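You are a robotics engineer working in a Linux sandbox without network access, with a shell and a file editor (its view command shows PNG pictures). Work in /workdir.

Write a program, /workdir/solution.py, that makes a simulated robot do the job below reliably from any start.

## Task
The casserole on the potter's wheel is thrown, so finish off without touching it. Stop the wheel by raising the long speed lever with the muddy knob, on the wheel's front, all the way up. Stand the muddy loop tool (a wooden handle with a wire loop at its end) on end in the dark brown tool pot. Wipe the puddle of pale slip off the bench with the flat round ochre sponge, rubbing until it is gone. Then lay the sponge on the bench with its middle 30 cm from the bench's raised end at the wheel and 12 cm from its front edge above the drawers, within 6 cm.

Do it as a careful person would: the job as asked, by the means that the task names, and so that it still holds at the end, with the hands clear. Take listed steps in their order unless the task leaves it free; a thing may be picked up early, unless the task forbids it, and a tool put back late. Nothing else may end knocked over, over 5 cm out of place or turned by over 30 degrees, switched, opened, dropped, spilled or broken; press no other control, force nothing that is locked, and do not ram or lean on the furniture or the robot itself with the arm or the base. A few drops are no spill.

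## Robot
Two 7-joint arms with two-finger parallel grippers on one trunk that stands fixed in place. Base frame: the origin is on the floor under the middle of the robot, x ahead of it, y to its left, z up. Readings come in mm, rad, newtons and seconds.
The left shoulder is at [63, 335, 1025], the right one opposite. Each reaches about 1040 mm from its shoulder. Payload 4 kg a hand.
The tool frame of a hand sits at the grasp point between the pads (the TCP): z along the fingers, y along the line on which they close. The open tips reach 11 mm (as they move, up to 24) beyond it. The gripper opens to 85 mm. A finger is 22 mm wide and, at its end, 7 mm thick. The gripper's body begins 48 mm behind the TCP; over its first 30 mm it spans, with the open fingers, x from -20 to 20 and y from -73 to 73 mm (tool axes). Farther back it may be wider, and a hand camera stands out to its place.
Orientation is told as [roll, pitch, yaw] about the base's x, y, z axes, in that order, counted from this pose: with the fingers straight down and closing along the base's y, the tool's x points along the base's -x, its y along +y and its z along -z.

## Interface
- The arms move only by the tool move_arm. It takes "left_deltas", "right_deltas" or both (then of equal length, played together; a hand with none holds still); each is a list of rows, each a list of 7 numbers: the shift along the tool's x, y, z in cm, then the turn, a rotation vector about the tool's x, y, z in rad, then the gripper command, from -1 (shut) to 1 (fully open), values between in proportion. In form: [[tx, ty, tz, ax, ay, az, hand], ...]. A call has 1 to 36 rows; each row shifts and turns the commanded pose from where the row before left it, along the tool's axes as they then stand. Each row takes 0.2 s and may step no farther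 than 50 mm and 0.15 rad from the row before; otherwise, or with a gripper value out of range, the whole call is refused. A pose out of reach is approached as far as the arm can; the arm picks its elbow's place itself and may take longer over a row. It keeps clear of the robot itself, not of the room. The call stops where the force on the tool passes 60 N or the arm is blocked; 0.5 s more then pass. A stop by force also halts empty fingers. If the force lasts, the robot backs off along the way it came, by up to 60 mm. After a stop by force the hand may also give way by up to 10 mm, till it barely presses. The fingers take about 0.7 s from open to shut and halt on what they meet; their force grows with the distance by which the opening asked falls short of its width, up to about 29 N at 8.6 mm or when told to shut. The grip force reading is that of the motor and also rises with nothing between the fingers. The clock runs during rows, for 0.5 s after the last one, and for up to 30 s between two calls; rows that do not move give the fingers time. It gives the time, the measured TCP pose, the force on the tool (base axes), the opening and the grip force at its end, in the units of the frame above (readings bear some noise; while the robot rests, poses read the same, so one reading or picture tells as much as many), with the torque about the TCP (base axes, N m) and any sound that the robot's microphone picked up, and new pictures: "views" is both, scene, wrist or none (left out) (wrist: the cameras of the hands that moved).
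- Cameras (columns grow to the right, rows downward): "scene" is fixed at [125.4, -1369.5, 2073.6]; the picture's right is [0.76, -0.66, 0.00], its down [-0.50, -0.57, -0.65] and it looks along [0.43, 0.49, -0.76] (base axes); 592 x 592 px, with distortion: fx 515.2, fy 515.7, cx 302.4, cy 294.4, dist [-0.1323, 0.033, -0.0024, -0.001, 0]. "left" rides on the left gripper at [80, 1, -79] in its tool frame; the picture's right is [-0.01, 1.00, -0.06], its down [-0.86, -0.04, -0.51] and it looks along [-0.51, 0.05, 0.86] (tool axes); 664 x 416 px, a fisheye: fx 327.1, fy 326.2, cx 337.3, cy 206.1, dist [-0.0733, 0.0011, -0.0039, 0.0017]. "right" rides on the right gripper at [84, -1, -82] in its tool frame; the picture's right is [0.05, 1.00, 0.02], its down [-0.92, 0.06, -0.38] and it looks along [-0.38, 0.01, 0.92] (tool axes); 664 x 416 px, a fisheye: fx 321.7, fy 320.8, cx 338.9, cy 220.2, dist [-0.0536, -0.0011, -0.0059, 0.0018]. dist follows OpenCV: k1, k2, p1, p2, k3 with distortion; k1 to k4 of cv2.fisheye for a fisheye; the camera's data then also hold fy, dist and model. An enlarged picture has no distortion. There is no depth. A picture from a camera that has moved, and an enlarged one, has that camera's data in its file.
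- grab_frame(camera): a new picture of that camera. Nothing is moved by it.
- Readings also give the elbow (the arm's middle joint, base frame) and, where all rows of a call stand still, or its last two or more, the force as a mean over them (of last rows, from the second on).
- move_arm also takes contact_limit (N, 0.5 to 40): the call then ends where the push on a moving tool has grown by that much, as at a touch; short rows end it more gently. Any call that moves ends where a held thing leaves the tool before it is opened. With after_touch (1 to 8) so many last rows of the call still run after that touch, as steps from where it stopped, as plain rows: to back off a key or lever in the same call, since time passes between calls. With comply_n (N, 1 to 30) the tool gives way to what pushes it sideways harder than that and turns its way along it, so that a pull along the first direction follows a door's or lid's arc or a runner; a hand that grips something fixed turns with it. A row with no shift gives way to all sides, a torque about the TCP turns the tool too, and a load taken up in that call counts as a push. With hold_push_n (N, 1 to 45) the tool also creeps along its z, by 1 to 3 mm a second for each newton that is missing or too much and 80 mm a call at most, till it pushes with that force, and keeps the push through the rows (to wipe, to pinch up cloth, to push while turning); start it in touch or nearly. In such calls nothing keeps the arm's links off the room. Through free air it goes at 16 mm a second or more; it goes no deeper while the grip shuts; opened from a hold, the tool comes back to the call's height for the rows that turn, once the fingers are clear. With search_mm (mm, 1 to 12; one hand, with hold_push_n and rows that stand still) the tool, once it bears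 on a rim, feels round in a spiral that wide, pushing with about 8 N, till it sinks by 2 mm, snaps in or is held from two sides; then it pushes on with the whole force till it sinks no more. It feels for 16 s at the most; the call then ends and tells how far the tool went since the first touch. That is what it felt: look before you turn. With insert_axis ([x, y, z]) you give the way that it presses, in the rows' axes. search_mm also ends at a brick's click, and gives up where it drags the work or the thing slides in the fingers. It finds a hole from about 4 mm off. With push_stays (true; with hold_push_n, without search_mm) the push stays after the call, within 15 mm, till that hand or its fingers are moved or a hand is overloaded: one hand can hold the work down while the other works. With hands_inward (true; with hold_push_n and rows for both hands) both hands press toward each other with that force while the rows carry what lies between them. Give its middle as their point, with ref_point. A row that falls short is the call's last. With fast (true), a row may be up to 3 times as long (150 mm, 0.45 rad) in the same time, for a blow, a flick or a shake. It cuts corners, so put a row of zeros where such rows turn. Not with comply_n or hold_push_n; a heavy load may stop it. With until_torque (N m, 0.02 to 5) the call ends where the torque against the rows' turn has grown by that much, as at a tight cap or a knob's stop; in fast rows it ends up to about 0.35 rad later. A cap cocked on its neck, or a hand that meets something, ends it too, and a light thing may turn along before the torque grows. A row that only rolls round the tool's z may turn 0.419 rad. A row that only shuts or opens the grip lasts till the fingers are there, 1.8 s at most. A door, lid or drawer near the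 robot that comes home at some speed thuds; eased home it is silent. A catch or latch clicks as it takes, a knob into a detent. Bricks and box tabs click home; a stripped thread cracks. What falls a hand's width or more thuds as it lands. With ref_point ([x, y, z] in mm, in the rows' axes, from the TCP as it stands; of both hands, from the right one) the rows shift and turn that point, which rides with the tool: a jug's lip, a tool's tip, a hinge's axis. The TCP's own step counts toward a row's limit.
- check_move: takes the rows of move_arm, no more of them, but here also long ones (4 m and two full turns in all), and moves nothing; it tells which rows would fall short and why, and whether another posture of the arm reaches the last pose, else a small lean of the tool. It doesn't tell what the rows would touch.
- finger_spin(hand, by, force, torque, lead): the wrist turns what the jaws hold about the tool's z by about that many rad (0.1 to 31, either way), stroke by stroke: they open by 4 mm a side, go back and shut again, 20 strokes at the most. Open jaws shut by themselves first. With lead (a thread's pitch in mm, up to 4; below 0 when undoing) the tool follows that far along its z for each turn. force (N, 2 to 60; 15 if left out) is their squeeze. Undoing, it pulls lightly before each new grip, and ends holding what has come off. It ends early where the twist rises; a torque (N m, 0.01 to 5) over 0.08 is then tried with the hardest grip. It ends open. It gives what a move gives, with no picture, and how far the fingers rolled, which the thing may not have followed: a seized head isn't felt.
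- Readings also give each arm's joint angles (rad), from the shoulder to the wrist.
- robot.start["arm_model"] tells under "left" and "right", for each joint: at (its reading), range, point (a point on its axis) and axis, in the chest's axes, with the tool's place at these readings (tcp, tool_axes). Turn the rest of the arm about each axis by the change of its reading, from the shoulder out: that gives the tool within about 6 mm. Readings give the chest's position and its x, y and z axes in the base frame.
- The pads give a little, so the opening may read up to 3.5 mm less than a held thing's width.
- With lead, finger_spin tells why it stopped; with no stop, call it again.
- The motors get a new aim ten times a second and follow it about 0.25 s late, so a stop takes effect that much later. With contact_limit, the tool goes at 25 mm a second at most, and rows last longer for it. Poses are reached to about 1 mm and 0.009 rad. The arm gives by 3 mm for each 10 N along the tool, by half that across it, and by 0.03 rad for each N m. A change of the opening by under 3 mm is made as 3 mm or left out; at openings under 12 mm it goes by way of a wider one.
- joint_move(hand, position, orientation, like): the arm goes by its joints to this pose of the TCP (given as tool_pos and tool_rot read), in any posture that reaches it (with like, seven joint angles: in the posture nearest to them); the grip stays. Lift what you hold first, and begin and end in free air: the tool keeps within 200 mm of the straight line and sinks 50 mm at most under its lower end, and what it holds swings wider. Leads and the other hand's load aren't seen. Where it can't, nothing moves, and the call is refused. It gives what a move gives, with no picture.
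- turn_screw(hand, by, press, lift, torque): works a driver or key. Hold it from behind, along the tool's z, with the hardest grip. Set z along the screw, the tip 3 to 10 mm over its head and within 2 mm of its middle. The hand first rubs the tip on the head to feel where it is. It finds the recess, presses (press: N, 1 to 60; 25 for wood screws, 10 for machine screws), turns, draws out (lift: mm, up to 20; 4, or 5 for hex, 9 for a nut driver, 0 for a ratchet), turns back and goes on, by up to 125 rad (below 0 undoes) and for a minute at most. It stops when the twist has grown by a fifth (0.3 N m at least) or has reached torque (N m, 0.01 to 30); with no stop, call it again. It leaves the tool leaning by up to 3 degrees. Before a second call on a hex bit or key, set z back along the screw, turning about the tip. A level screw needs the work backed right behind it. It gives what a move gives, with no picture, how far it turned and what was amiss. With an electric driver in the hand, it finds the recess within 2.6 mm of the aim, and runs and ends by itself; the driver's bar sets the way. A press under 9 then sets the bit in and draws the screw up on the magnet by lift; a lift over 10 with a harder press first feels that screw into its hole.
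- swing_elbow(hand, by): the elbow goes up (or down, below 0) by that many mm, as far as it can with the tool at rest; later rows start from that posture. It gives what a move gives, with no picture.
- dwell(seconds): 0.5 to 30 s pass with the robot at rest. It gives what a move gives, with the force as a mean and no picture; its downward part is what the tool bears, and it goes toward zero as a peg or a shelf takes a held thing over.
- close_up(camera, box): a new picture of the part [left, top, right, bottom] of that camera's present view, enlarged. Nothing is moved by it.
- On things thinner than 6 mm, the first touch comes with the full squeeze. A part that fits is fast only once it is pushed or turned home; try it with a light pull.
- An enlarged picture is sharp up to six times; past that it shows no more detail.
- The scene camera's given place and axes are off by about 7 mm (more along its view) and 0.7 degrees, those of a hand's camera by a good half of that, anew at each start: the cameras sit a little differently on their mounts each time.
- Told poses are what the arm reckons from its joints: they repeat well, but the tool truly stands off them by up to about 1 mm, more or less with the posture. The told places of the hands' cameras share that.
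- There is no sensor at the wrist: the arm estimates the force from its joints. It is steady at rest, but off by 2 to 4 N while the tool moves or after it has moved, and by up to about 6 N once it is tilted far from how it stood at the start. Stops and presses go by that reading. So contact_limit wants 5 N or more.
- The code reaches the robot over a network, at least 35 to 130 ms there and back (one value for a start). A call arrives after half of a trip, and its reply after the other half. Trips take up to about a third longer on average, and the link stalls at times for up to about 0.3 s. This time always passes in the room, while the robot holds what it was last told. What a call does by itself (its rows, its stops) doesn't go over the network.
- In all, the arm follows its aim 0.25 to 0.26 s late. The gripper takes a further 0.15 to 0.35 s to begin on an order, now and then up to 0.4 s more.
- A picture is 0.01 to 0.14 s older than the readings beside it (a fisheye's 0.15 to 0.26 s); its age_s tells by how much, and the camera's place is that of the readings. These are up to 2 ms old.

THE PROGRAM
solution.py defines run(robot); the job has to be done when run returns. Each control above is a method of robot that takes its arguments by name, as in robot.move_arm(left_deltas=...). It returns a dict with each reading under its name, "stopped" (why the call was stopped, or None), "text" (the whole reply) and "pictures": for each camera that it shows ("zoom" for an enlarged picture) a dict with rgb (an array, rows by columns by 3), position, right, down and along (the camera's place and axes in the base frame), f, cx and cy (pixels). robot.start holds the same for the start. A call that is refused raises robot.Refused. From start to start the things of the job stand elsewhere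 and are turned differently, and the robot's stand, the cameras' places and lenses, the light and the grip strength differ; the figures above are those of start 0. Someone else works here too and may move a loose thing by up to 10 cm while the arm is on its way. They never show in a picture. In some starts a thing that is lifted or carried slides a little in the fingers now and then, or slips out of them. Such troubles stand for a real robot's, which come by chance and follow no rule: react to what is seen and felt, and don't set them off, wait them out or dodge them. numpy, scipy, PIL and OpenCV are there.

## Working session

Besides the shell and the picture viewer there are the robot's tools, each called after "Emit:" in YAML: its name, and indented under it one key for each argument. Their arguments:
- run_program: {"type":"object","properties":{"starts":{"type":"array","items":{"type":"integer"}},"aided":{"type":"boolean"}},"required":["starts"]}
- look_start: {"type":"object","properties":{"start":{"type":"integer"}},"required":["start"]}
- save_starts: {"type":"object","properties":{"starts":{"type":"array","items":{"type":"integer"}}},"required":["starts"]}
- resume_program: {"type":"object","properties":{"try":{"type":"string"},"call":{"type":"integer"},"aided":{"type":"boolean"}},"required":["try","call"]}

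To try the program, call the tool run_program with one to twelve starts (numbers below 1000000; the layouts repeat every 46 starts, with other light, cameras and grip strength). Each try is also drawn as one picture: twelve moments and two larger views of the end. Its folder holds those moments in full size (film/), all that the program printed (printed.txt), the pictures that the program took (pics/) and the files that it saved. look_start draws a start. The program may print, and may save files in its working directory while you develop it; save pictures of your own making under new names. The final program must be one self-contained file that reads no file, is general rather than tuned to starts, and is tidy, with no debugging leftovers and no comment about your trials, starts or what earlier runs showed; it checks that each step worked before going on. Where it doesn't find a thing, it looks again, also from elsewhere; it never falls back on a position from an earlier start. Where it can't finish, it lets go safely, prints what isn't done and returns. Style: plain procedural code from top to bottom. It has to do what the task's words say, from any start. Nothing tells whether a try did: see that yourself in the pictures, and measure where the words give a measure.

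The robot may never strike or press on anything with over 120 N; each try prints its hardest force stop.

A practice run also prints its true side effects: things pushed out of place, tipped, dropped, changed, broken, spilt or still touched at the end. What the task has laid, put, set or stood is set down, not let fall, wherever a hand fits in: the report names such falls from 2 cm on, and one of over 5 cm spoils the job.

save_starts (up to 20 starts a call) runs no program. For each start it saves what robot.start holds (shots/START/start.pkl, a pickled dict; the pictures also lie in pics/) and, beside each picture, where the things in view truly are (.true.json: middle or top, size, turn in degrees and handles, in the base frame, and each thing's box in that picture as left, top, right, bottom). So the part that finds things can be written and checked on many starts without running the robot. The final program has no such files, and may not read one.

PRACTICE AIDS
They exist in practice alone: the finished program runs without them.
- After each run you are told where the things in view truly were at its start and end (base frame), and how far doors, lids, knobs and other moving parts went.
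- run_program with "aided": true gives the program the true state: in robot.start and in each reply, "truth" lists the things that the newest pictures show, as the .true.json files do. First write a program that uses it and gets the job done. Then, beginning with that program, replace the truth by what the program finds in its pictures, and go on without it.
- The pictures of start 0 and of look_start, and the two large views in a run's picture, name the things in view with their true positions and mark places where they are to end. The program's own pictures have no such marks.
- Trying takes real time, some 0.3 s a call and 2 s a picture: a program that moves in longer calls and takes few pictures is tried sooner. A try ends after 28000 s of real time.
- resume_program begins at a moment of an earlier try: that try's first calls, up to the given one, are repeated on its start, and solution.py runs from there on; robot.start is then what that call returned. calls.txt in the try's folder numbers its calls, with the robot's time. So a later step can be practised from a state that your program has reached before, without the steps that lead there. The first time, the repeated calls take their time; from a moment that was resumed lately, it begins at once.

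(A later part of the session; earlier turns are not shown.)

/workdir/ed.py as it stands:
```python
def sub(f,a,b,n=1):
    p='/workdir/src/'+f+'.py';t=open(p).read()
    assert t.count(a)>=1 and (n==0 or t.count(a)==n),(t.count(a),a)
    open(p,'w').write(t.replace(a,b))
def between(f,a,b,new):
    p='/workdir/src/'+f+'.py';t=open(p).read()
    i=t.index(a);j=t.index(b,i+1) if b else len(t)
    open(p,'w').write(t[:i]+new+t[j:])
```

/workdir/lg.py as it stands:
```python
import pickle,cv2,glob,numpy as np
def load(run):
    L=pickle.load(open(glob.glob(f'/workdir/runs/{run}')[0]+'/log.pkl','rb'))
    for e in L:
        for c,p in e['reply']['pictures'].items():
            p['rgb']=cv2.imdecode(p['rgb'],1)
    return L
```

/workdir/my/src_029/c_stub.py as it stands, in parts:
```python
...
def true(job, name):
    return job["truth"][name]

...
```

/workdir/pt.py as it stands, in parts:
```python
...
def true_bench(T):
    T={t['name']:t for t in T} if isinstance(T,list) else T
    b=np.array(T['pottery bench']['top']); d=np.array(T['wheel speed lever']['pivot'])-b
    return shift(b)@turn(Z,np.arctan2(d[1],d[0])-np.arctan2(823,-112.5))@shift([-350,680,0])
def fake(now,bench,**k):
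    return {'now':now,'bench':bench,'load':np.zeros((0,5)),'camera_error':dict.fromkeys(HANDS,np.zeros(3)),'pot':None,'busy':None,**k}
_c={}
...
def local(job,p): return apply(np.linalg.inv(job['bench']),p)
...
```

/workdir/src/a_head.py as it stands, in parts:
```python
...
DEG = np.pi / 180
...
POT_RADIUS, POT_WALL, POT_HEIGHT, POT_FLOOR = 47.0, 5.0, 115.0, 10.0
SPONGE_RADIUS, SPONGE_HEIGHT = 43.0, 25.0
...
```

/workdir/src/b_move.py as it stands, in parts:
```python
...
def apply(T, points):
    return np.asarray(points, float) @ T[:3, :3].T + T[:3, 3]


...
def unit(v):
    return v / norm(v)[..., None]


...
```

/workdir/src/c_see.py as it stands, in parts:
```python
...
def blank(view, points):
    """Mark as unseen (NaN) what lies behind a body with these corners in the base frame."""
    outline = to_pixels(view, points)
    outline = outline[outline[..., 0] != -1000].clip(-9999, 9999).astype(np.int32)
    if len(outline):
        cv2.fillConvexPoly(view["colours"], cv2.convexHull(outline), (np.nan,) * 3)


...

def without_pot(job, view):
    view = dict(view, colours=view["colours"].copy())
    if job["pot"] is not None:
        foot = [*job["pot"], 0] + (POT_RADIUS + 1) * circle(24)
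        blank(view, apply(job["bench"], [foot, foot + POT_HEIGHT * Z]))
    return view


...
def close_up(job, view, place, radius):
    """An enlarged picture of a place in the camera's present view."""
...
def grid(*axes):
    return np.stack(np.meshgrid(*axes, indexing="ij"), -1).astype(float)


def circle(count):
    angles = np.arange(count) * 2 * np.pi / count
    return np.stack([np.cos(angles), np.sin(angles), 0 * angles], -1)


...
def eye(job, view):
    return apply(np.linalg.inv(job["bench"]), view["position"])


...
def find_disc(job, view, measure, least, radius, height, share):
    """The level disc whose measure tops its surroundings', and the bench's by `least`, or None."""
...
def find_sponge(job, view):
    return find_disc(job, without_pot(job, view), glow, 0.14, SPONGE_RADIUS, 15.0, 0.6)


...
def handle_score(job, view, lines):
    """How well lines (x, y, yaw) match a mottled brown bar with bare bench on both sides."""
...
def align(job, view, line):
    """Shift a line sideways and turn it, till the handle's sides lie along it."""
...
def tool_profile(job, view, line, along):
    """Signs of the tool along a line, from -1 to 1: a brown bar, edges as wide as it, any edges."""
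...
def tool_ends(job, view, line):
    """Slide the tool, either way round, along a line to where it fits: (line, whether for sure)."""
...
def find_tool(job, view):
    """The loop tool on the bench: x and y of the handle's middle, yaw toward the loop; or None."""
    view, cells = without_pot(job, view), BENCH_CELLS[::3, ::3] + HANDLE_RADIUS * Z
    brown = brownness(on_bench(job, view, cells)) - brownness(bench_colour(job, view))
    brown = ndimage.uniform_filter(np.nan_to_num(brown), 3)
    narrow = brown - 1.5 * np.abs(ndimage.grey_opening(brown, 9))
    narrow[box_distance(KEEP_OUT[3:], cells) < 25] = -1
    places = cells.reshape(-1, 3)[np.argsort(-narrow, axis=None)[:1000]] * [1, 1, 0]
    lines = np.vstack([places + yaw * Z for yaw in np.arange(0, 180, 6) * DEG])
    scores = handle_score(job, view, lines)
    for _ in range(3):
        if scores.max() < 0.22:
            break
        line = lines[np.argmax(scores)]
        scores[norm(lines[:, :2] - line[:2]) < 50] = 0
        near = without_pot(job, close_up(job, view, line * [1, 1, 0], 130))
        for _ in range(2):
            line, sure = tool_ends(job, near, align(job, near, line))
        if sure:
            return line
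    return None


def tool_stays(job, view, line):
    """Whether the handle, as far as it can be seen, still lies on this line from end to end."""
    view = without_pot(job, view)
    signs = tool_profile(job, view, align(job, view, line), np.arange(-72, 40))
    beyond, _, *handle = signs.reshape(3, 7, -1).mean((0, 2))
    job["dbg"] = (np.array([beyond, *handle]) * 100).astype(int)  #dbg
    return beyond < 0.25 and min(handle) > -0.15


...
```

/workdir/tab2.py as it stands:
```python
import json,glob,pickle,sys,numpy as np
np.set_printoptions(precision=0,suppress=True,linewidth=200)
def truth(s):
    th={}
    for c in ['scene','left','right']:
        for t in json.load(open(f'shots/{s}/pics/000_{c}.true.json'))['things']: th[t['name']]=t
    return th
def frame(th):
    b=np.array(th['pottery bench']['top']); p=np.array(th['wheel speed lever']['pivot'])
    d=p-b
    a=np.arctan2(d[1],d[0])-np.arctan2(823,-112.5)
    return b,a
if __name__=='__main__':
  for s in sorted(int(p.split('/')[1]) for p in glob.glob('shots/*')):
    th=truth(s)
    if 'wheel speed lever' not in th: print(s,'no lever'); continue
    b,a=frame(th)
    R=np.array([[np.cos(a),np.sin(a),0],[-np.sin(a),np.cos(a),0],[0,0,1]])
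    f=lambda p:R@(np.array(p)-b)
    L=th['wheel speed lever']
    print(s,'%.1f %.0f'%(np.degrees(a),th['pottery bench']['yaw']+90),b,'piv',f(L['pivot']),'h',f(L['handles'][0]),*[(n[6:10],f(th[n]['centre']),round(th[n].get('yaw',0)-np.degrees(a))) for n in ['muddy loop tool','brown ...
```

View /workdir/my/a.png

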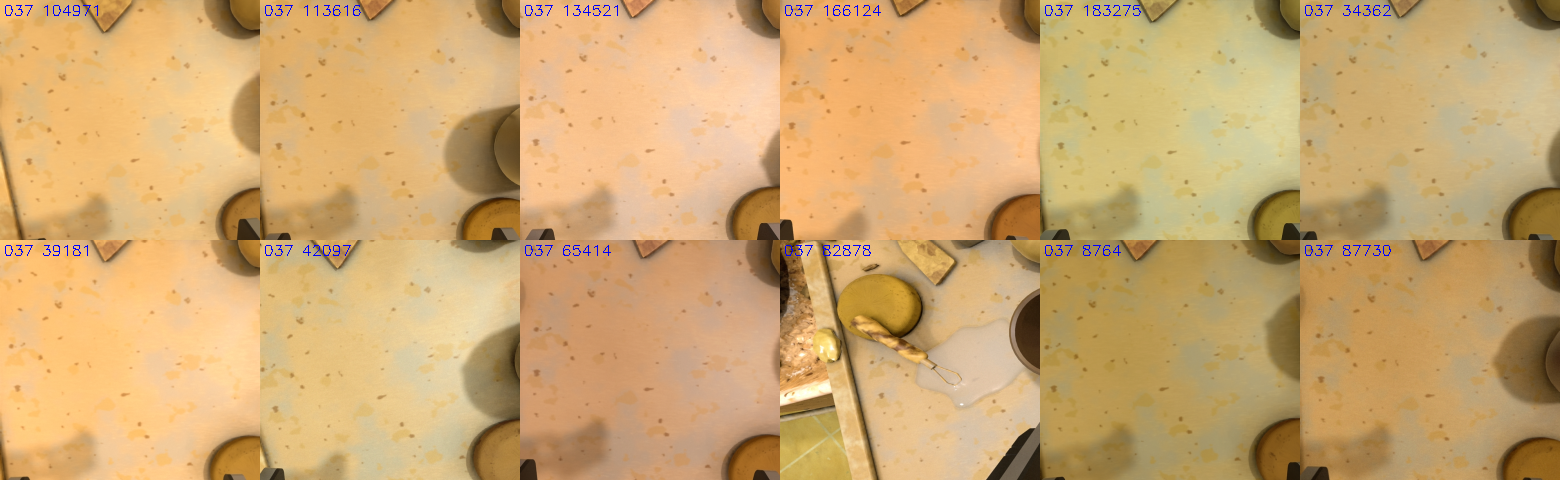

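```bash
cd /workdir && cat > prop.py <<'E'
from pt import *
import json
from PIL import Image
T=json.load(open('shots/82878/pics/000_scene.true.json'))
T=T if isinstance(T,list) else T.get('things',T)
B=true_bench(T)
d='runs/037_start82878/pics/'
def vw(n):
    s=json.load(open(d+n+'.json')); s={k:(np.array(v) if isinstance(v,list) else v) for k,v in s.items()}
    s['rgb']=np.array(Image.open(d+n+'.png').convert('RGB'))
    return dict(s,shot=s,camera='x',colours=s['rgb'].astype(np.float32))
job=fake(None,B)
TT={t['name']:t for t in T}
job['pot']=local(job,TT['brown tool pot']['centre'])[:2]
if __name__=='__main__':
    print(job['pot'],local(job,[807,-111,725]),local(job,[876,-77,718]))
    names=sorted(f[:-4] for f in os.listdir(d) if f.endswith('png'))
    for i,n in enumerate(names):
        if int(n[:3])<110 or 'zoom' in n: continue
        zs=[]
        for m in names[i+1:]:
            if 'zoom' not in m: break
            zs.append(m)
        import pt
        def cu(job,view,place,r):
            z=zs.pop(0) if zs else None
            print('   cand',place,z,end=' ')
            return vw(z) if z else view
        pt.close_up=cu
        te=tool_ends
        def te2(job,v,l):
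            r=te(job,v,l); print(r[0]*[1,1,1/DEG],job['dbg'],end=' | '); return r
        pt.tool_ends=te2
        print(n,end=' '); r=pt.find_tool(job,vw(n)); print('=>',r, 'sponge',find_sponge(job,vw(n)))
E
python prop.py; grep -h "^in pot" runs/03[15]*/out.txt | cut -c1-40 | sort | uniq -c | sort -rn | head -40
```

```text
[ 214.5 -320.4] [ 256.9 -110.1   19. ] [328.3 -81.5  12. ]
112_right => None sponge None
118_left    cand [ 255. -112.    0.] 119_zoom [285.5 -99.9 206.8] 134 18 | [282.5 -97.3 214.4] 70 15 |    cand [ 375. -127.    0.] None [ 423.8 -107.6   27.2] -113 57 | [ 426.9 -112.8  193.5] -82 32 | => None sponge [331.2 -76.3]
125_right    cand [ 249. -109.    0.] 126_zoom [269.3 -87.  222.9] 87 20 | [277.  -88.9 212.2] 1 40 | => None sponge None
130_right    cand [  27. -412.    0.] None [  20.  -430.1  245.7] 115 26 | [  20.2 -429.7  246.1] 118 25 | => [  20.2 -429.7    4.3] sponge None
133_right => None sponge [324.6 -78.7]
137_right    cand [  63. -259.    0.] None [  57.1 -246.9  296.5] 168 4 | [  57.1 -247.4  296.7] 170 4 |    cand [  36. -112.    0.] None [ 29.3 -98.  115.7] 60 20 | [ 28.8 -96.6 117.2] 72 18 | => None sponge [319.6 -91. ]
141_right    cand [  72. -577.    0.] 142_zoom [ 120.2 -554.5  213.7] 0 0 | [  59.5 -567.4  379.4] 0 0 |    cand [ 249. -109.    0.] None [274.2 -85.5 219.1] 31 15 | [310.8 -38.1 230.6] -24 8 | => None sponge [324.9 -80.7]
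146_right    cand [  24. -481.    0.] None [  -6.1 -516.    55. ] 0 24 | [  -0.8 -510.5   61.1] -1 40 | => None sponge None
152_left    cand [ 255. -112.    0.] 153_zoom [285.4 -99.8 207. ] 130 17 | [282.5 -97.3 214.6] 73 18 |    cand [ 369. -130.    0.] 154_zoom [ 424.4 -106.    27.2] -91 57 | [ 416.7 -113.5  197.7] -60 37 | => None sponge [331.6 -76. ]
160_right    cand [  42. -220.    0.] 161_zoom [   8.9 -167.5  309.7] 0 0 | [  28.  -226.5  475.4] 0 0 |    cand [  33. -610.    0.] None [  32.1 -609.4  215. ] 135 26 | [  30.7 -610.1  214.2] 133 25 | => [  30.7 -610.1    3.7] sponge [325.3 -82.7]
164_right => None sponge None
167_right => None sponge [325.6 -78.3]
171_right => None sponge [323.9 -85.7]
175_right    cand [ 144. -607.    0.] 176_zoom [ 186.  -566.8  231.7] 0 0 | [ 153.3 -616.7  414.6] 0 0 |    cand [ 249. -109.    0.] None [273.4 -85.6 219. ] 32 15 | [311.1 -39.2 229.1] -8 4 |    cand [ 162. -559.    0.] None [ 160.4 -572.4  240.2] 18 2 | [ 140.1 -614.2  425.1] 221 7 | => None sponge None
179_right    cand [ 243. -454.    0.] None [ 219.5 -399.4  291.3] -25 21 | [ 210.9 -392.9  485. ] 0 0 | => None sponge None
185_left => None sponge [328.6 -75.7]
191_right    cand [ 249. -109.    0.] 192_zoom [269.1 -87.3 222.2] 78 21 | [281.2 -85.  214.6] 30 27 |    cand [ 171. -640.    0.] None [ 159.9 -668.4  247.2] 140 33 | [ 156.7 -675.1  244.2] 168 12 | => None sponge None
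195_right    cand [ 165. -382.    0.] None [ 165.8 -394.5   94.6] 99 21 | [ 164.8 -381.    94. ] 99 24 | => None sponge [318.6 -82. ]
198_right => None sponge [316.3 -84. ]
202_right => None sponge [314.3 -93. ]
206_right    cand [ 213. -640.    0.] 207_zoom [ 247.5 -588.4  243.7] 0 0 | [ 201.3 -629.9  409.4] 0 0 |    cand [ 246. -112.    0.] None [272.  -87.4 218.5] 37 44 | [270.9 -86.9 221.7] 42 37 | => None sponge None
210_right    cand [ 138. -502.    0.] None [ 133.6 -553.3   86.7] 91 23 | [ 133.2 -536.9   78.5] 111 15 | => [ 133.2 -536.9    1.4] sponge None
214_right    cand [  99. -370.    0.] None [ 118.  -354.9   41. ] 81 33 | [ 118.6 -354.7   39.5] 43 17 | => None sponge [321.6 -78. ]
217_right    cand [ 111. -628.    0.] 218_zoom [ 163.5 -594.9  219.7] 0 0 | [ 104.5 -614.   385.4] 0 0 |    cand [ 249. -112.    0.] None [274.  -85.2 219.5] -2 4 | [268.2 -95.9 207.5] -90 8 | => None sponge [323.3 -83.7]
221_right => None sponge None
224_right => None sponge [327.9 -79. ]
228_right    cand [ 132. -256.    0.] None [ 130.1 -248.7  102.8] 138 27 | [ 130.1 -249.2  101.6] 152 26 | => [ 130.1 -249.2    1.8] sponge [327.6 -85.7]
232_right    cand [  75. -577.    0.] 233_zoom [ 119.  -550.9  219.7] 0 0 | [  60.  -570.   385.4] 0 0 |    cand [ 246. -112.    0.] None [272.9 -87.  218.7] 36 7 | [277.7 -93.8 211.2] -74 11 | => None sponge [324.3 -81. ]
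236_right    cand [  27. -475.    0.] None [  -4.5 -511.4   54.7] -1 20 | [  -0.4 -508.8   61. ] -3 38 | => None sponge None
242_left    cand [ 255. -112.    0.] 243_zoom [ 284.5 -100.1  206.8] 137 20 | [282.5 -97.3 215. ] 72 11 |    cand [ 369. -130.    0.] 244_zoom [ 424.3 -105.8   27.2] -95 53 | [ 424.9 -112.2  193.7] -42 49 | => None sponge [331.2 -75.7]
249_right    cand [  42. -223.    0.] 250_zoom [   8.9 -170.5  309.7] 0 0 | [  28.  -229.5  475.4] 0 0 |    cand [  36. -613.    0.] None [  31.8 -614.7  214.2] 139 29 | [  32.2 -614.4  214.4] 139 29 | => [  32.2 -614.4    3.7] sponge [324.9 -82.7]
254_right => None sponge None
257_right => None sponge [328.6 -80.3]
260_right    cand [ 249. -112.    0.] 261_zoom [273.2 -85.9 220.9] 37 36 | [309.6 -53.  229.2] 35 11 | => None sponge None
265_right    cand [ 153. -589.    0.] 266_zoom [ 150.2 -586.2  234. ] 0 0 | [ 112.  -630.   400.9] 0 0 |    cand [ 132. -637.    0.] None [ 145.1 -608.4  245.2] 221 5 | [ 145.8 -605.9  246.2] 223 17 | => [ 145.8 -605.9    4.3] sponge None
270_right    cand [  78. -502.    0.] None [  61.8 -542.2   71. ] 89 24 | [  65.4 -529.3   63.9] 119 33 | => [  65.4 -529.3    1.1] sponge None
273_right    cand [  99. -367.    0.] None [ 118.4 -355.5   40.8] 63 32 | [ 118.8 -355.3   39.8] 44 20 | => None sponge [321.3 -78.3]
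276_right    cand [  99. -181.    0.] 277_zoom [  91.  -173.9  311.3] 136 5 | [  91.3 -174.3  311. ] 137 6 |    cand [ 240. -118.    0.] None [272.9 -89.4 218.5] 13 9 | [278.7 -92.8 204.4] -96 5 | => None sponge [326.9 -82.7]
280_right => None sponge None
283_right => None sponge [329.2 -80.7]
287_right => None sponge [324.9 -86.7]
      3 in pot [  0. 180.  30.] 26 2.3 HELD [ 4.
      2 in pot [ -45. -120.   30.] 39 0.7 HELD [
      1 in pot [-45. 180.  30.] 51 0.8 HELD [-0.
      1 in pot [-45. 180.  30.] 43 1.9 HELD [1.2
      1 in pot [-45. 180.  30.] 165 0.5 HELD [ 3
      1 in pot [-45. 120.  30.] 192 0.5 HELD [-1
      1 in pot [-45. 120.  30.] 170 2.3 HELD [ 0
      1 in pot [ -45. -120.   30.] 21 0.5 HELD [
      1 in pot [  0. 180.  30.] 3 0.5 HELD [ 1.1
      1 in pot [  0. 180.  30.] 24 0.8 HELD [ 2.
      1 in pot [  0. 180.  30.] 210 0.5 HELD [-0
      1 in pot [  0. 180.  30.] 174 0.5 HELD [-0
      1 in pot [  0. 180.  30.] 174 0.5 HELD [ 0
      1 in pot [  0. 120.  30.] 57 0.5 HELD [ 0.
      1 in pot [  0. 120.  30.] 48 0.5 HELD [-0.
      1 in pot [  0. 120.  30.] 39 0.5 HELD [-3.
      1 in pot [  0. 120.  30.] 39 0.5 HELD [ 1.
      1 in pot [  0. 120.  30.] 3 0.5 HELD [ 2.4
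      1 in pot [  0. 120.  30.] 210 0.5 HELD [ 1
      1 in pot [  0. 120.  30.] 201 0.5 HELD [ 3
      1 in pot [  0. 120.  30.] 159 0.8 HELD [ 3
```

```bash
cd /workdir && cat > lay.py <<'E'
from pt import *
import json
rows=[]
for k in range(46):
    f=f'shots/{k}/pics/000_scene.true.json'
    if not os.path.exists(f): continue
    T=json.load(open(f)); T=T if isinstance(T,list) else T.get('things',T)
    try: B=true_bench(T)
    except KeyError: continue
    job=fake(None,B); TT={t['name']:t for t in T}
    try: rows.append(np.concatenate([local(job,TT[n]['centre'])[:2] for n in ('brown tool pot','muddy round sponge','muddy loop tool')]))
    except KeyError: pass
rows=np.array(rows); print(len(rows)); print(rows.min(0),rows.mean(0),rows.max(0),sep='\n')
for n,t in TT.items():
    c=t.get('centre',t.get('top',t.get('pivot')))
    if c is not None: print(n,local(job,c),t.get('size'))
E
python lay.py; cat mock.py | head -120; cat mockall.sh
```

```text
46
[ 186.1 -438.9  326.9  -82.7   36.3 -422. ]
[ 228.2 -380.2  327.7  -81.8   83.8 -302.8]
[ 272.9 -316.1  328.5  -80.9  140.  -245.5]
wheel speed lever [ 256.5  185.  -173. ] None
muddy loop tool [ 118.4 -329.1    7. ] [132.0, 23.0, 16.0]
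brown tool pot [ 250.5 -364.3   57. ] [96.0, 96.0, 115.0]
muddy round sponge [327.1 -82.4  11. ] None
pottery bench [ 350. -680.    0.] [840.0, 600.0]
middle-sized clay ball [ 372.7 -310.    31. ] None
"""usage: mock.py [-v] spec...   spec = start[:standstart[:toolyaw[:dx,dy]]]"""
import sys,pickle,numpy as np,time,io,contextlib,types
from tab2 import truth
from scipy.spatial.transform import Rotation as Rot
S=types.ModuleType('S')
for p in ('a_head','b_move','c_see','d_job'): exec(compile(open(f'/workdir/src/{p}.py').read(),p,'exec'),S.__dict__)
for f in 'tb tl tp tt th ts'.split(): setattr(S,f,lambda *a:'')
np.set_printoptions(precision=0,suppress=True,linewidth=200)
inv=np.linalg.inv
def true_bench(T):
    b=np.array(T['pottery bench']['top']); d=np.array(T['wheel speed lever']['pivot'])-b
    return S.shift(b)@S.turn(S.Z,np.arctan2(d[1],d[0])-np.arctan2(823,-112.5))@S.shift([-350,680,0])
class Mock:
    class Refused(Exception): pass
    def __init__(s,spec):
        a=spec.split(':'); n=int(a[0])
        s.start=pickle.load(open(f'shots/{n}/start.pkl','rb')); th=truth(n); B=true_bench(th); loc=lambda p:S.apply(inv(B),p)
        t=th['muddy loop tool']; yaw=t['yaw']*S.DEG-np.arctan2(B[1,0],B[0,0]); c=loc(t['centre'])[:2]
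        if len(a)>2 and a[2]: yaw=float(a[2])*S.DEG
        if len(a)>3: c=c+eval(a[3])
        s.tool=S.lying(np.array([*(c-24.5*S.toward(yaw)),yaw])); s.pot=loc(th['brown tool pot']['centre'])[:2]
        s.sponge=S.shift(loc(th['muddy round sponge']['centre'])); s.pivot=loc(th['wheel speed lever']['pivot']); s.angle=12.3*S.DEG
        g=S.grid(np.arange(150,300),np.arange(-260,-80)).reshape(-1,2); s.slip=g[(np.abs((g-[228,-168])/[54,76])**2.5).sum(1)<1]
        s.B=true_bench(truth(int(a[1]))) if len(a)>1 and a[1] else B; s.held=None
        s.j={'robot':s,'now':s.start,'bench':np.eye(4)};s.q={h:np.array([s.start[h+'_joint angles']]) for h in S.HANDS};s.w={h:85 for h in S.HANDS};s.t=0;s.sw=[]
        S.picture=lambda job,c:{'camera':c,'shot':None}; S.make_view=lambda *a:{'camera':'scene'}; S.close_up=lambda job,v,*a:v
        S.camera_error=lambda *a:np.zeros(3); S.search_bench=lambda *a:s.B; S.fit_bench=lambda *a:(s.B,1.0)
        S.find_lever=lambda *a:(s.pivot,s.angle); S.find_pot=lambda *a,**k:s.pot; S.find_sponge=lambda *a:s.sponge[:2,3]
        S.find_tool=lambda *a:None if s.tool[2,0]<-.5 else np.array([*s.tool[:2,3],np.arctan2(s.tool[1,0],s.tool[0,0])])
        S.tool_stays=lambda *a:True; S.pot_holds_tool=lambda *a:s.tool[2,0]<-.5; S.find_puddle=lambda *a:s.slip
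        def find_slip(*a):
            m=np.zeros(S.BENCH_CELLS.shape[:2],bool); m[tuple((s.slip-S.BENCH_CELLS[0,0,:2]).astype(int).T)]=True; return m
        def sample(job,view,p):
            c=np.full(p.shape,150.0); q=S.apply(inv(s.tool),p)
            c[(S.norm(p[...,:2]-s.pot)<60)|((abs(q[...,1])<9)&(abs(q[...,0]-24)<65))]=[90,60,30]; return c
        S.find_slip=find_slip; S.sample=sample
    def r(s,stopped=None):
        r=dict(s.start,stopped=stopped)
        for h in S.HANDS:
            T=S.arm_chain(s.j,h,s.q[h])[0][0]
            r[h+'_tool_pos']=list(T[:3,3]);r[h+'_tool_rot']=list(Rot.from_matrix(T[:3,:3]@S.FINGERS_DOWN).as_euler('xyz'));r[h+'_joint angles']=list(s.q[h][0])
            r[h+'_gripper_width']=max(15,s.w[h]) if s.held else s.w[h]; r[h+'_gripper_force']=4.0*bool(s.held)
        return r
    def dwell(s,**k): return s.r()
    def joint_move(s,hand,position,orientation,like):
        d=np.abs(s.q[hand]-like).max();s.t+=3.2*d+.5;s.q[hand]=np.array([like]);s.carry(hand);return s.r()
    def carry(s,h):
        T=inv(s.B)@S.arm_chain(s.j,h,s.q[h])[0][0]
        if s.held: setattr(s,s.held[0],T@s.held[1])
        return T
    def move_arm(s,**k):
        h=[h for h in S.HANDS if h+'_deltas' in k][0]
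        T=S.arm_chain(s.j,h,s.q[h])[0][0];lo,hi=np.transpose(s.start['arm_model'][h]['range']); s.t+=.5
        for row in k[h+'_deltas']:
            assert np.linalg.norm(row[:3])<=5 and np.linalg.norm(row[3:6])<=.15 and abs(row[6])<=1
            D=S.shift(np.array(row[:3])*10);D[:3,:3]=Rot.from_rotvec(row[3:6]).as_matrix();T=T@D
            s.q[h]=S.solve(s.j,h,s.q[h],T[None],3);w=s.w[h]=(row[6]+1)*42.5;s.t+=.2
            if (s.q[h]<lo).any() or (s.q[h]>hi).any(): s.sw.append('LIMIT')
            L=s.carry(h)
            if s.held and w>s.held[2]: s.held=None
            elif not s.held and w<5 and S.norm(L[:3,3]-s.tool[:3,3])<50: s.held=('tool',inv(L)@S.shift(L[:3,3])@S.turn(S.Z,(np.arctan2(-L[0,1],L[1,1])-np.arctan2(s.tool[1,0],s.tool[0,0])+np.pi/2)%np.pi-np.pi/2)@S.shift(-L[:3,3])@s.tool,16)
            elif not s.held and abs(w-50)<1 and S.norm(L[:3,3]-s.sponge[:3,3])<50: s.held=('sponge',inv(L)@s.sponge,60)
            if s.held and s.held[0]=='sponge' and S.lowest_tip(L,w)<3: s.slip=s.slip[S.norm(s.slip-s.sponge[:2,3])>30]
            if 'contact_limit' in k:
                if L[1,3]>50: s.angle=S.LEVER_UP
                elif not s.held and k['contact_limit']<9 and S.lowest_tip(L,w)<0.7: return s.r('touch')
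        return s.r('touch' if 'contact_limit' in k and L[1,3]>50 else None)
_run=S.run
if __name__=='__main__':
  v='-v' in sys.argv
  for n in [a for a in sys.argv[1:] if a!='-v']:
    m=Mock(n);t=time.time();o=io.StringIO()
    S.ATTEMPTS=4
    lb=S.__dict__.setdefault('_lb',S.locate_bench)
    S.locate_bench=lambda job:(job.update(dbg=''),lb(job))
    with contextlib.redirect_stdout(o): S.run(m)
    L=o.getvalue().split('\n')
    if v: print(o.getvalue())
    bad=[l[20:] for l in L if l.startswith('The att')]
    hi=['%s %s'%(l.split()[2 if l.split()[1]=='the' else 3][:6],l.split()[-1]) for l in L if l.startswith('   approach') and float(l.split()[-1])>4]
    print(n,'DONE' if 'Done.' in L else 'FAILED',*set(m.sw),*['%dx %s;'%(bad.count(b),b) for b in dict.fromkeys(bad)],*hi,flush=True)
# mockall.sh specs...
echo "$@" | tr ' ' '\n' | OMP_NUM_THREADS=1 OPENBLAS_NUM_THREADS=1 xargs -P 2 -n 4 python mock.py > my/mock.txt 2>&1
grep -v "DONE$" my/mock.txt | cut -c1-200; echo "clean: $(grep -c 'DONE$' my/mock.txt) of $#"
```

```bash
cd /workdir && ls runs | wc -l; for f in runs/*/printed.txt; do n=$(grep -c "held thing left\|slipped" $f); [ $n -gt 0 ] && echo -n "$(basename $(dirname $f)):$n "; done; echo; grep -B3 -A0 "^The attempt failed.*\(held thing left\|slipped\)" runs/0[123]*/out.txt | grep -v "The attempt failed" | cut -c6-150 | head -90
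```

```text
193
011_start17:1 012_start17:2 012_start18:1 012_start4:1 014_start110:1 014_start156:1 014_start202:1 015_start11:1 016_start26:2 017_start17:2 018_start48:2 027_start122:1 029_start37:1 035_start45:1 036_start57739:1 037_start104971:3 037_start82878:1 
011_start17/out.txt-  stays [ 0 56 68 62 70 23] ERR [-0.7  1.4 -0.1] -0.1
011_start17/out.txt-  width 15.2 [1.1, 0.4, -0.8]
011_start17/out.txt-   #91 t=154.5 move_arm heard: thud | stopped in row 5 (right hand): the held thing left the tool; the commanded pose is now 

012_start17/out.txt-  stays [ 0 -2 39 65 72 35] ERR [-2.2  1.8 -0.2] -0.1
012_start17/out.txt-  width 15.2 [2.0, -2.1, 1.5]
012_start17/out.txt-   #55 t=101.2 move_arm stopped in row 4 (right hand): the held thing left the tool; the commanded pose is now the measured o

012_start17/out.txt-  stays [-65  46  71  75  74  38] ERR [-0.2  2.2 -0.2] 0.4
012_start17/out.txt-  width 15.2 [0.1, 0.7, 0.0]
012_start17/out.txt-   #109 t=168.0 move_arm stopped in row 2 (right hand): the held thing left the tool; the commanded pose is now the measured 

012_start18/out.txt-  rubbed [0.3, -3.9, 3.8] SPG [10.4  2.7 31.5] tilt None f 4.7
012_start18/out.txt-  held? 47.7 2.7
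012_start18/out.txt-   #273 t=412.3 move_arm stopped in row 4 (right hand): the held thing left the tool; the commanded pose is now the measured 

012_start4/out.txt-  stays [-71  18  70  74  66  65] ERR [-1.2 -0.7 -0.6] -0.3
012_start4/out.txt-  width 15.2 [0.3, -2.3, 1.4]
012_start4/out.txt-   #57 t=92.5 move_arm stopped in row 2 (right hand): the held thing left the tool; the commanded pose is now the measured one

014_start110/out.txt-   approach the wiped place right  2.5
014_start110/out.txt-  slip left 0 unseen 0 []
014_start110/out.txt-   #43 t=99.0 move_arm stopped in row 4 (right hand): the held thing left the tool; the commanded pose is now the measured o

014_start156/out.txt-   approach the puddle right  0.5
014_start156/out.txt-rub 10.0 0.0 12 SPG [-2.8 -0.5 39.7] tilt None f 4.7
014_start156/out.txt-   #34 t=70.9 move_arm stopped in row 18 (right hand): the held thing left the tool; the commanded pose is now the measured 

014_start202/out.txt-   approach the puddle right  0.5
014_start202/out.txt-rub 10.0 0.0 12 SPG [-0.4  1.3 43.5] tilt None f 4.2
014_start202/out.txt-   #46 t=112.9 move_arm stopped in row 15 (right hand): the held thing left the tool; the commanded pose is now the measured

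015_start11/out.txt-  stays [-79  85  77  74  68  73] ERR [ 0.8  0.7 -0.1] -0.1
015_start11/out.txt-  width 15.1 [1.0, -0.4, -0.4]
015_start11/out.txt-   #57 t=86.4 move_arm stopped in row 2 (right hand): the held thing left the tool; the commanded pose is now the measured on

016_start26/out.txt-  stays [ 0 72 70 71 77 72] ERR [-1.4  1.6 -0.2] 0.5
016_start26/out.txt-  width 15.2 [0.6, 0.9, 2.8]
016_start26/out.txt-   #59 t=107.7 move_arm stopped in row 4 (right hand): the held thing left the tool; the commanded pose is now the measured o

016_start26/out.txt-  stays [-71  79  59  67  68  65] ERR [-0.2  1.5 -0.2] 1.9
016_start26/out.txt-  width 15.6 [-2.5, 0.3, 3.5]
016_start26/out.txt-   #84 t=140.4 move_arm stopped in row 2 (right hand): the held thing left the tool; the commanded pose is now the measured o

017_start17/out.txt-  stays [ 0 14 15 17 23  6] ERR [-0.2  1.6 -0.3] 0.1
017_start17/out.txt-  width 15.2 [0.7, -0.7, 0.1]
017_start17/out.txt-   #59 t=111.0 move_arm stopped in row 4 (right hand): the held thing left the tool; the commanded pose is now the measured o

017_start17/out.txt-  stays [-68  24  22  24  24  23] ERR [-0.2  2.3 -0.3] 2.3
017_start17/out.txt-  width 15.6 [0.3, 0.1, 2.2]
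017_start17/out.txt-   #88 t=145.8 move_arm stopped in row 2 (right hand): the held thing left the tool; the commanded pose is now the measured o

018_start48/out.txt-   approach the middle of the bench right  0.2
018_start48/out.txt-   #68 t=125.0 move_arm stopped in row 4 (right hand): the held thing left the tool; the commanded pose is now the measured o
018_start48/out.txt-  held? 0.0 22.7

018_start48/out.txt-  stays [-24  26  21  19  16  20] ERR [-0.8 -1.2  0.8] -1.8
018_start48/out.txt-  width 15.1 [-0.2, -1.8, 0.1]
018_start48/out.txt-   #97 t=159.3 move_arm stopped in row 2 (right hand): the held thing left the tool; the commanded pose is now the measured o

027_start122/out.txt-   approach the middle of the bench right  0.1
027_start122/out.txt-   #60 t=120.3 move_arm stopped in row 5 (right hand): the held thing left the tool; the commanded pose is now the measured 
027_start122/out.txt-  held? 0.0 24.2

035_start45/out.txt-   approach the middle of the bench right  0.2
035_start45/out.txt-   #83 t=164.8 move_arm stopped in row 7 (right hand): the held thing left the tool; the commanded pose is now the measured o
035_start45/out.txt-  held? 0.0 26.5
```

View /workdir/runs/037_start104971/film.png

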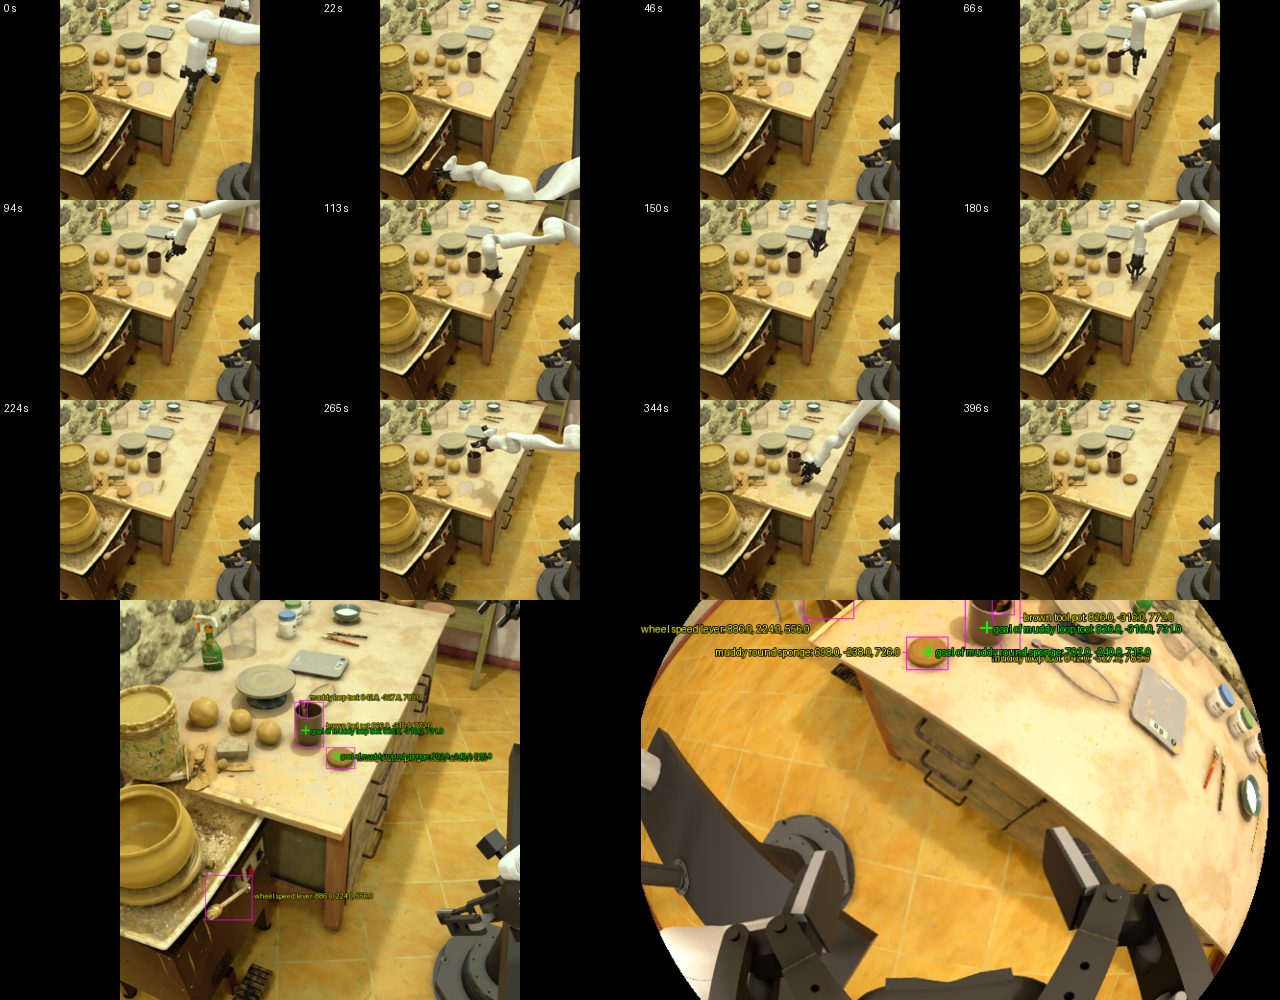

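```bash
cd /workdir && cp -r src my/src_v2 && python - <<'E'
from ed import *
sub('c_see','''def without_pot(job, view):
    view = dict(view, colours=view["colours"].copy())
    if job["pot"] is not None:
        foot = [*job["pot"], 0] + (POT_RADIUS + 1) * circle(24)
        blank(view, apply(job["bench"], [foot, foot + POT_HEIGHT * Z]))
    return view
''','''def without(job, view, *things):
    """The view with these round things blanked out, as far as their places are known."""
    sizes = {"pot": (POT_RADIUS, POT_HEIGHT), "sponge": (SPONGE_RADIUS, SPONGE_HEIGHT)}
    view = dict(view, colours=view["colours"].copy())
    for thing in things:
        if job[thing] is not None:
            radius, height = sizes[thing]
            foot = [*job[thing], 0] + (radius + 1) * circle(24)
            blank(view, apply(job["bench"], [foot, foot + height * Z]))
    return view
''')
sub('c_see','find_disc(job, without_pot(job, view), glow','find_disc(job, without(job, view, "pot"), glow')
sub('c_see','view, cells = without_pot(job, view), BENCH','view, cells = without(job, view, "pot", "sponge"), BENCH')
sub('c_see','near = without_pot(job, close_up(job, view, line * [1, 1, 0], 130))','near = without(job, close_up(job, view, line * [1, 1, 0], 130), "pot", "sponge")')
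sub('c_see','    view = without_pot(job, view)\n','    view = without(job, view, "pot", "sponge")\n')
E
grep -n without_pot src/*.py; sed -i "s/'pot':None,'busy'/'pot':None,'sponge':None,'busy'/" pt.py
cat > prop2.py <<'E'
from prop import *
job['sponge']=np.array([328.3,-81.5])
for z in ['119_zoom','153_zoom','126_zoom','192_zoom','142_zoom','176_zoom','207_zoom','218_zoom','261_zoom','277_zoom']:
    v=without(job,vw(z),'pot','sponge')
    lines=grid(range(235,275,3),range(-130,-90,3),np.arange(0,180,6)*DEG).reshape(-1,3)
    s=handle_score(job,v,lines); line=lines[np.argmax(s)]
    print(z,'%.2f'%s.max(),line*[1,1,1/DEG],'slant %.0f'%(np.arccos(unit(eye(job,v)-[250,-110,0])[2])/DEG),end=' ')
    for _ in range(2):
        line,sure=tool_ends(job,v,align(job,v,line)); print(line*[1,1,1/DEG],job['dbg'],sure,end=' | ')
    print()
    if z in('119_zoom','126_zoom'):
        print((100*tool_profile(job,v,line,np.arange(-70,110)).reshape(3,-1,10).mean(2)).astype(int))
E
python prop2.py
```

```text
119_zoom 0.28 [ 250. -115.   18.] slant 24 [284.9 -99.5 207.3] 99 39 False | [ 283.8 -100.6  203.9] 104 32 False | 
[[  0   0   0   0   0   0   0  52  58  60  76  23 -13 -62 -69 -62 -65 -66]
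 [  0   0   0   0   0   0   0  68  87  80  79 -35 -52  -4  84 -12 -79 -77]
 [  0   0   0   0   0   0   0  73  86  81  82  83  86  88  86  28 -71 -67]]
153_zoom 0.29 [ 250. -115.   18.] slant 24 [284.9 -99.2 206.2] 100 27 False | [285.4 -98.9 206.6] 97 24 False | 
126_zoom 0.28 [ 244. -112.   48.] slant 45 [270.4 -87.  221.7] 62 56 False | [271.8 -83.4 412.2] 32 6 False | 
[[-66 -69 -70 -22   5  32  17   0   0   0   0   0   0   0   0   0   0   0]
 [-72 -74 -71 -12  42 -33  57   0   0   0   0   0   0   0   0   0   0   0]
 [-60 -57  -1  67  72  25  52   0   0   0   0   0   0   0   0   0   0   0]]
192_zoom 0.32 [ 256. -103.   42.] slant 44 [269.2 -87.  222.6] 59 54 False | [268.9 -86.  225.8] 62 19 False | 
142_zoom 0.12 [ 265. -127.   48.] slant 45 [307.3 -88.6 219. ] 0 50 False | [306.5 -79.  226.1] 0 28 False | 
176_zoom 0.11 [ 265. -127.   48.] slant 45 [306.8 -89.6 218.7] -3 51 False | [313.7 -88.1 410.1] 0 0 False | 
207_zoom 0.10 [ 265. -127.   48.] slant 45 [309.1 -87.7 218.7] 0 52 False | [304.7 -83.  224.4] 0 48 False | 
218_zoom 0.35 [ 253. -106.   42.] slant 43 [270.9 -86.3 221.6] 58 53 False | [271.2 -84.4 227.3] 67 7 False | 
261_zoom 0.33 [ 253. -106.   42.] slant 49 [273.4 -84.5 222.2] 14 48 False | [274.1 -80.3 415.5] 19 0 False | 
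277_zoom 0.32 [ 259. -103.   42.] slant 40 [273.9 -85.9 221.4] 57 55 False | [274.2 -84.1 226.2] 65 13 False | 
```

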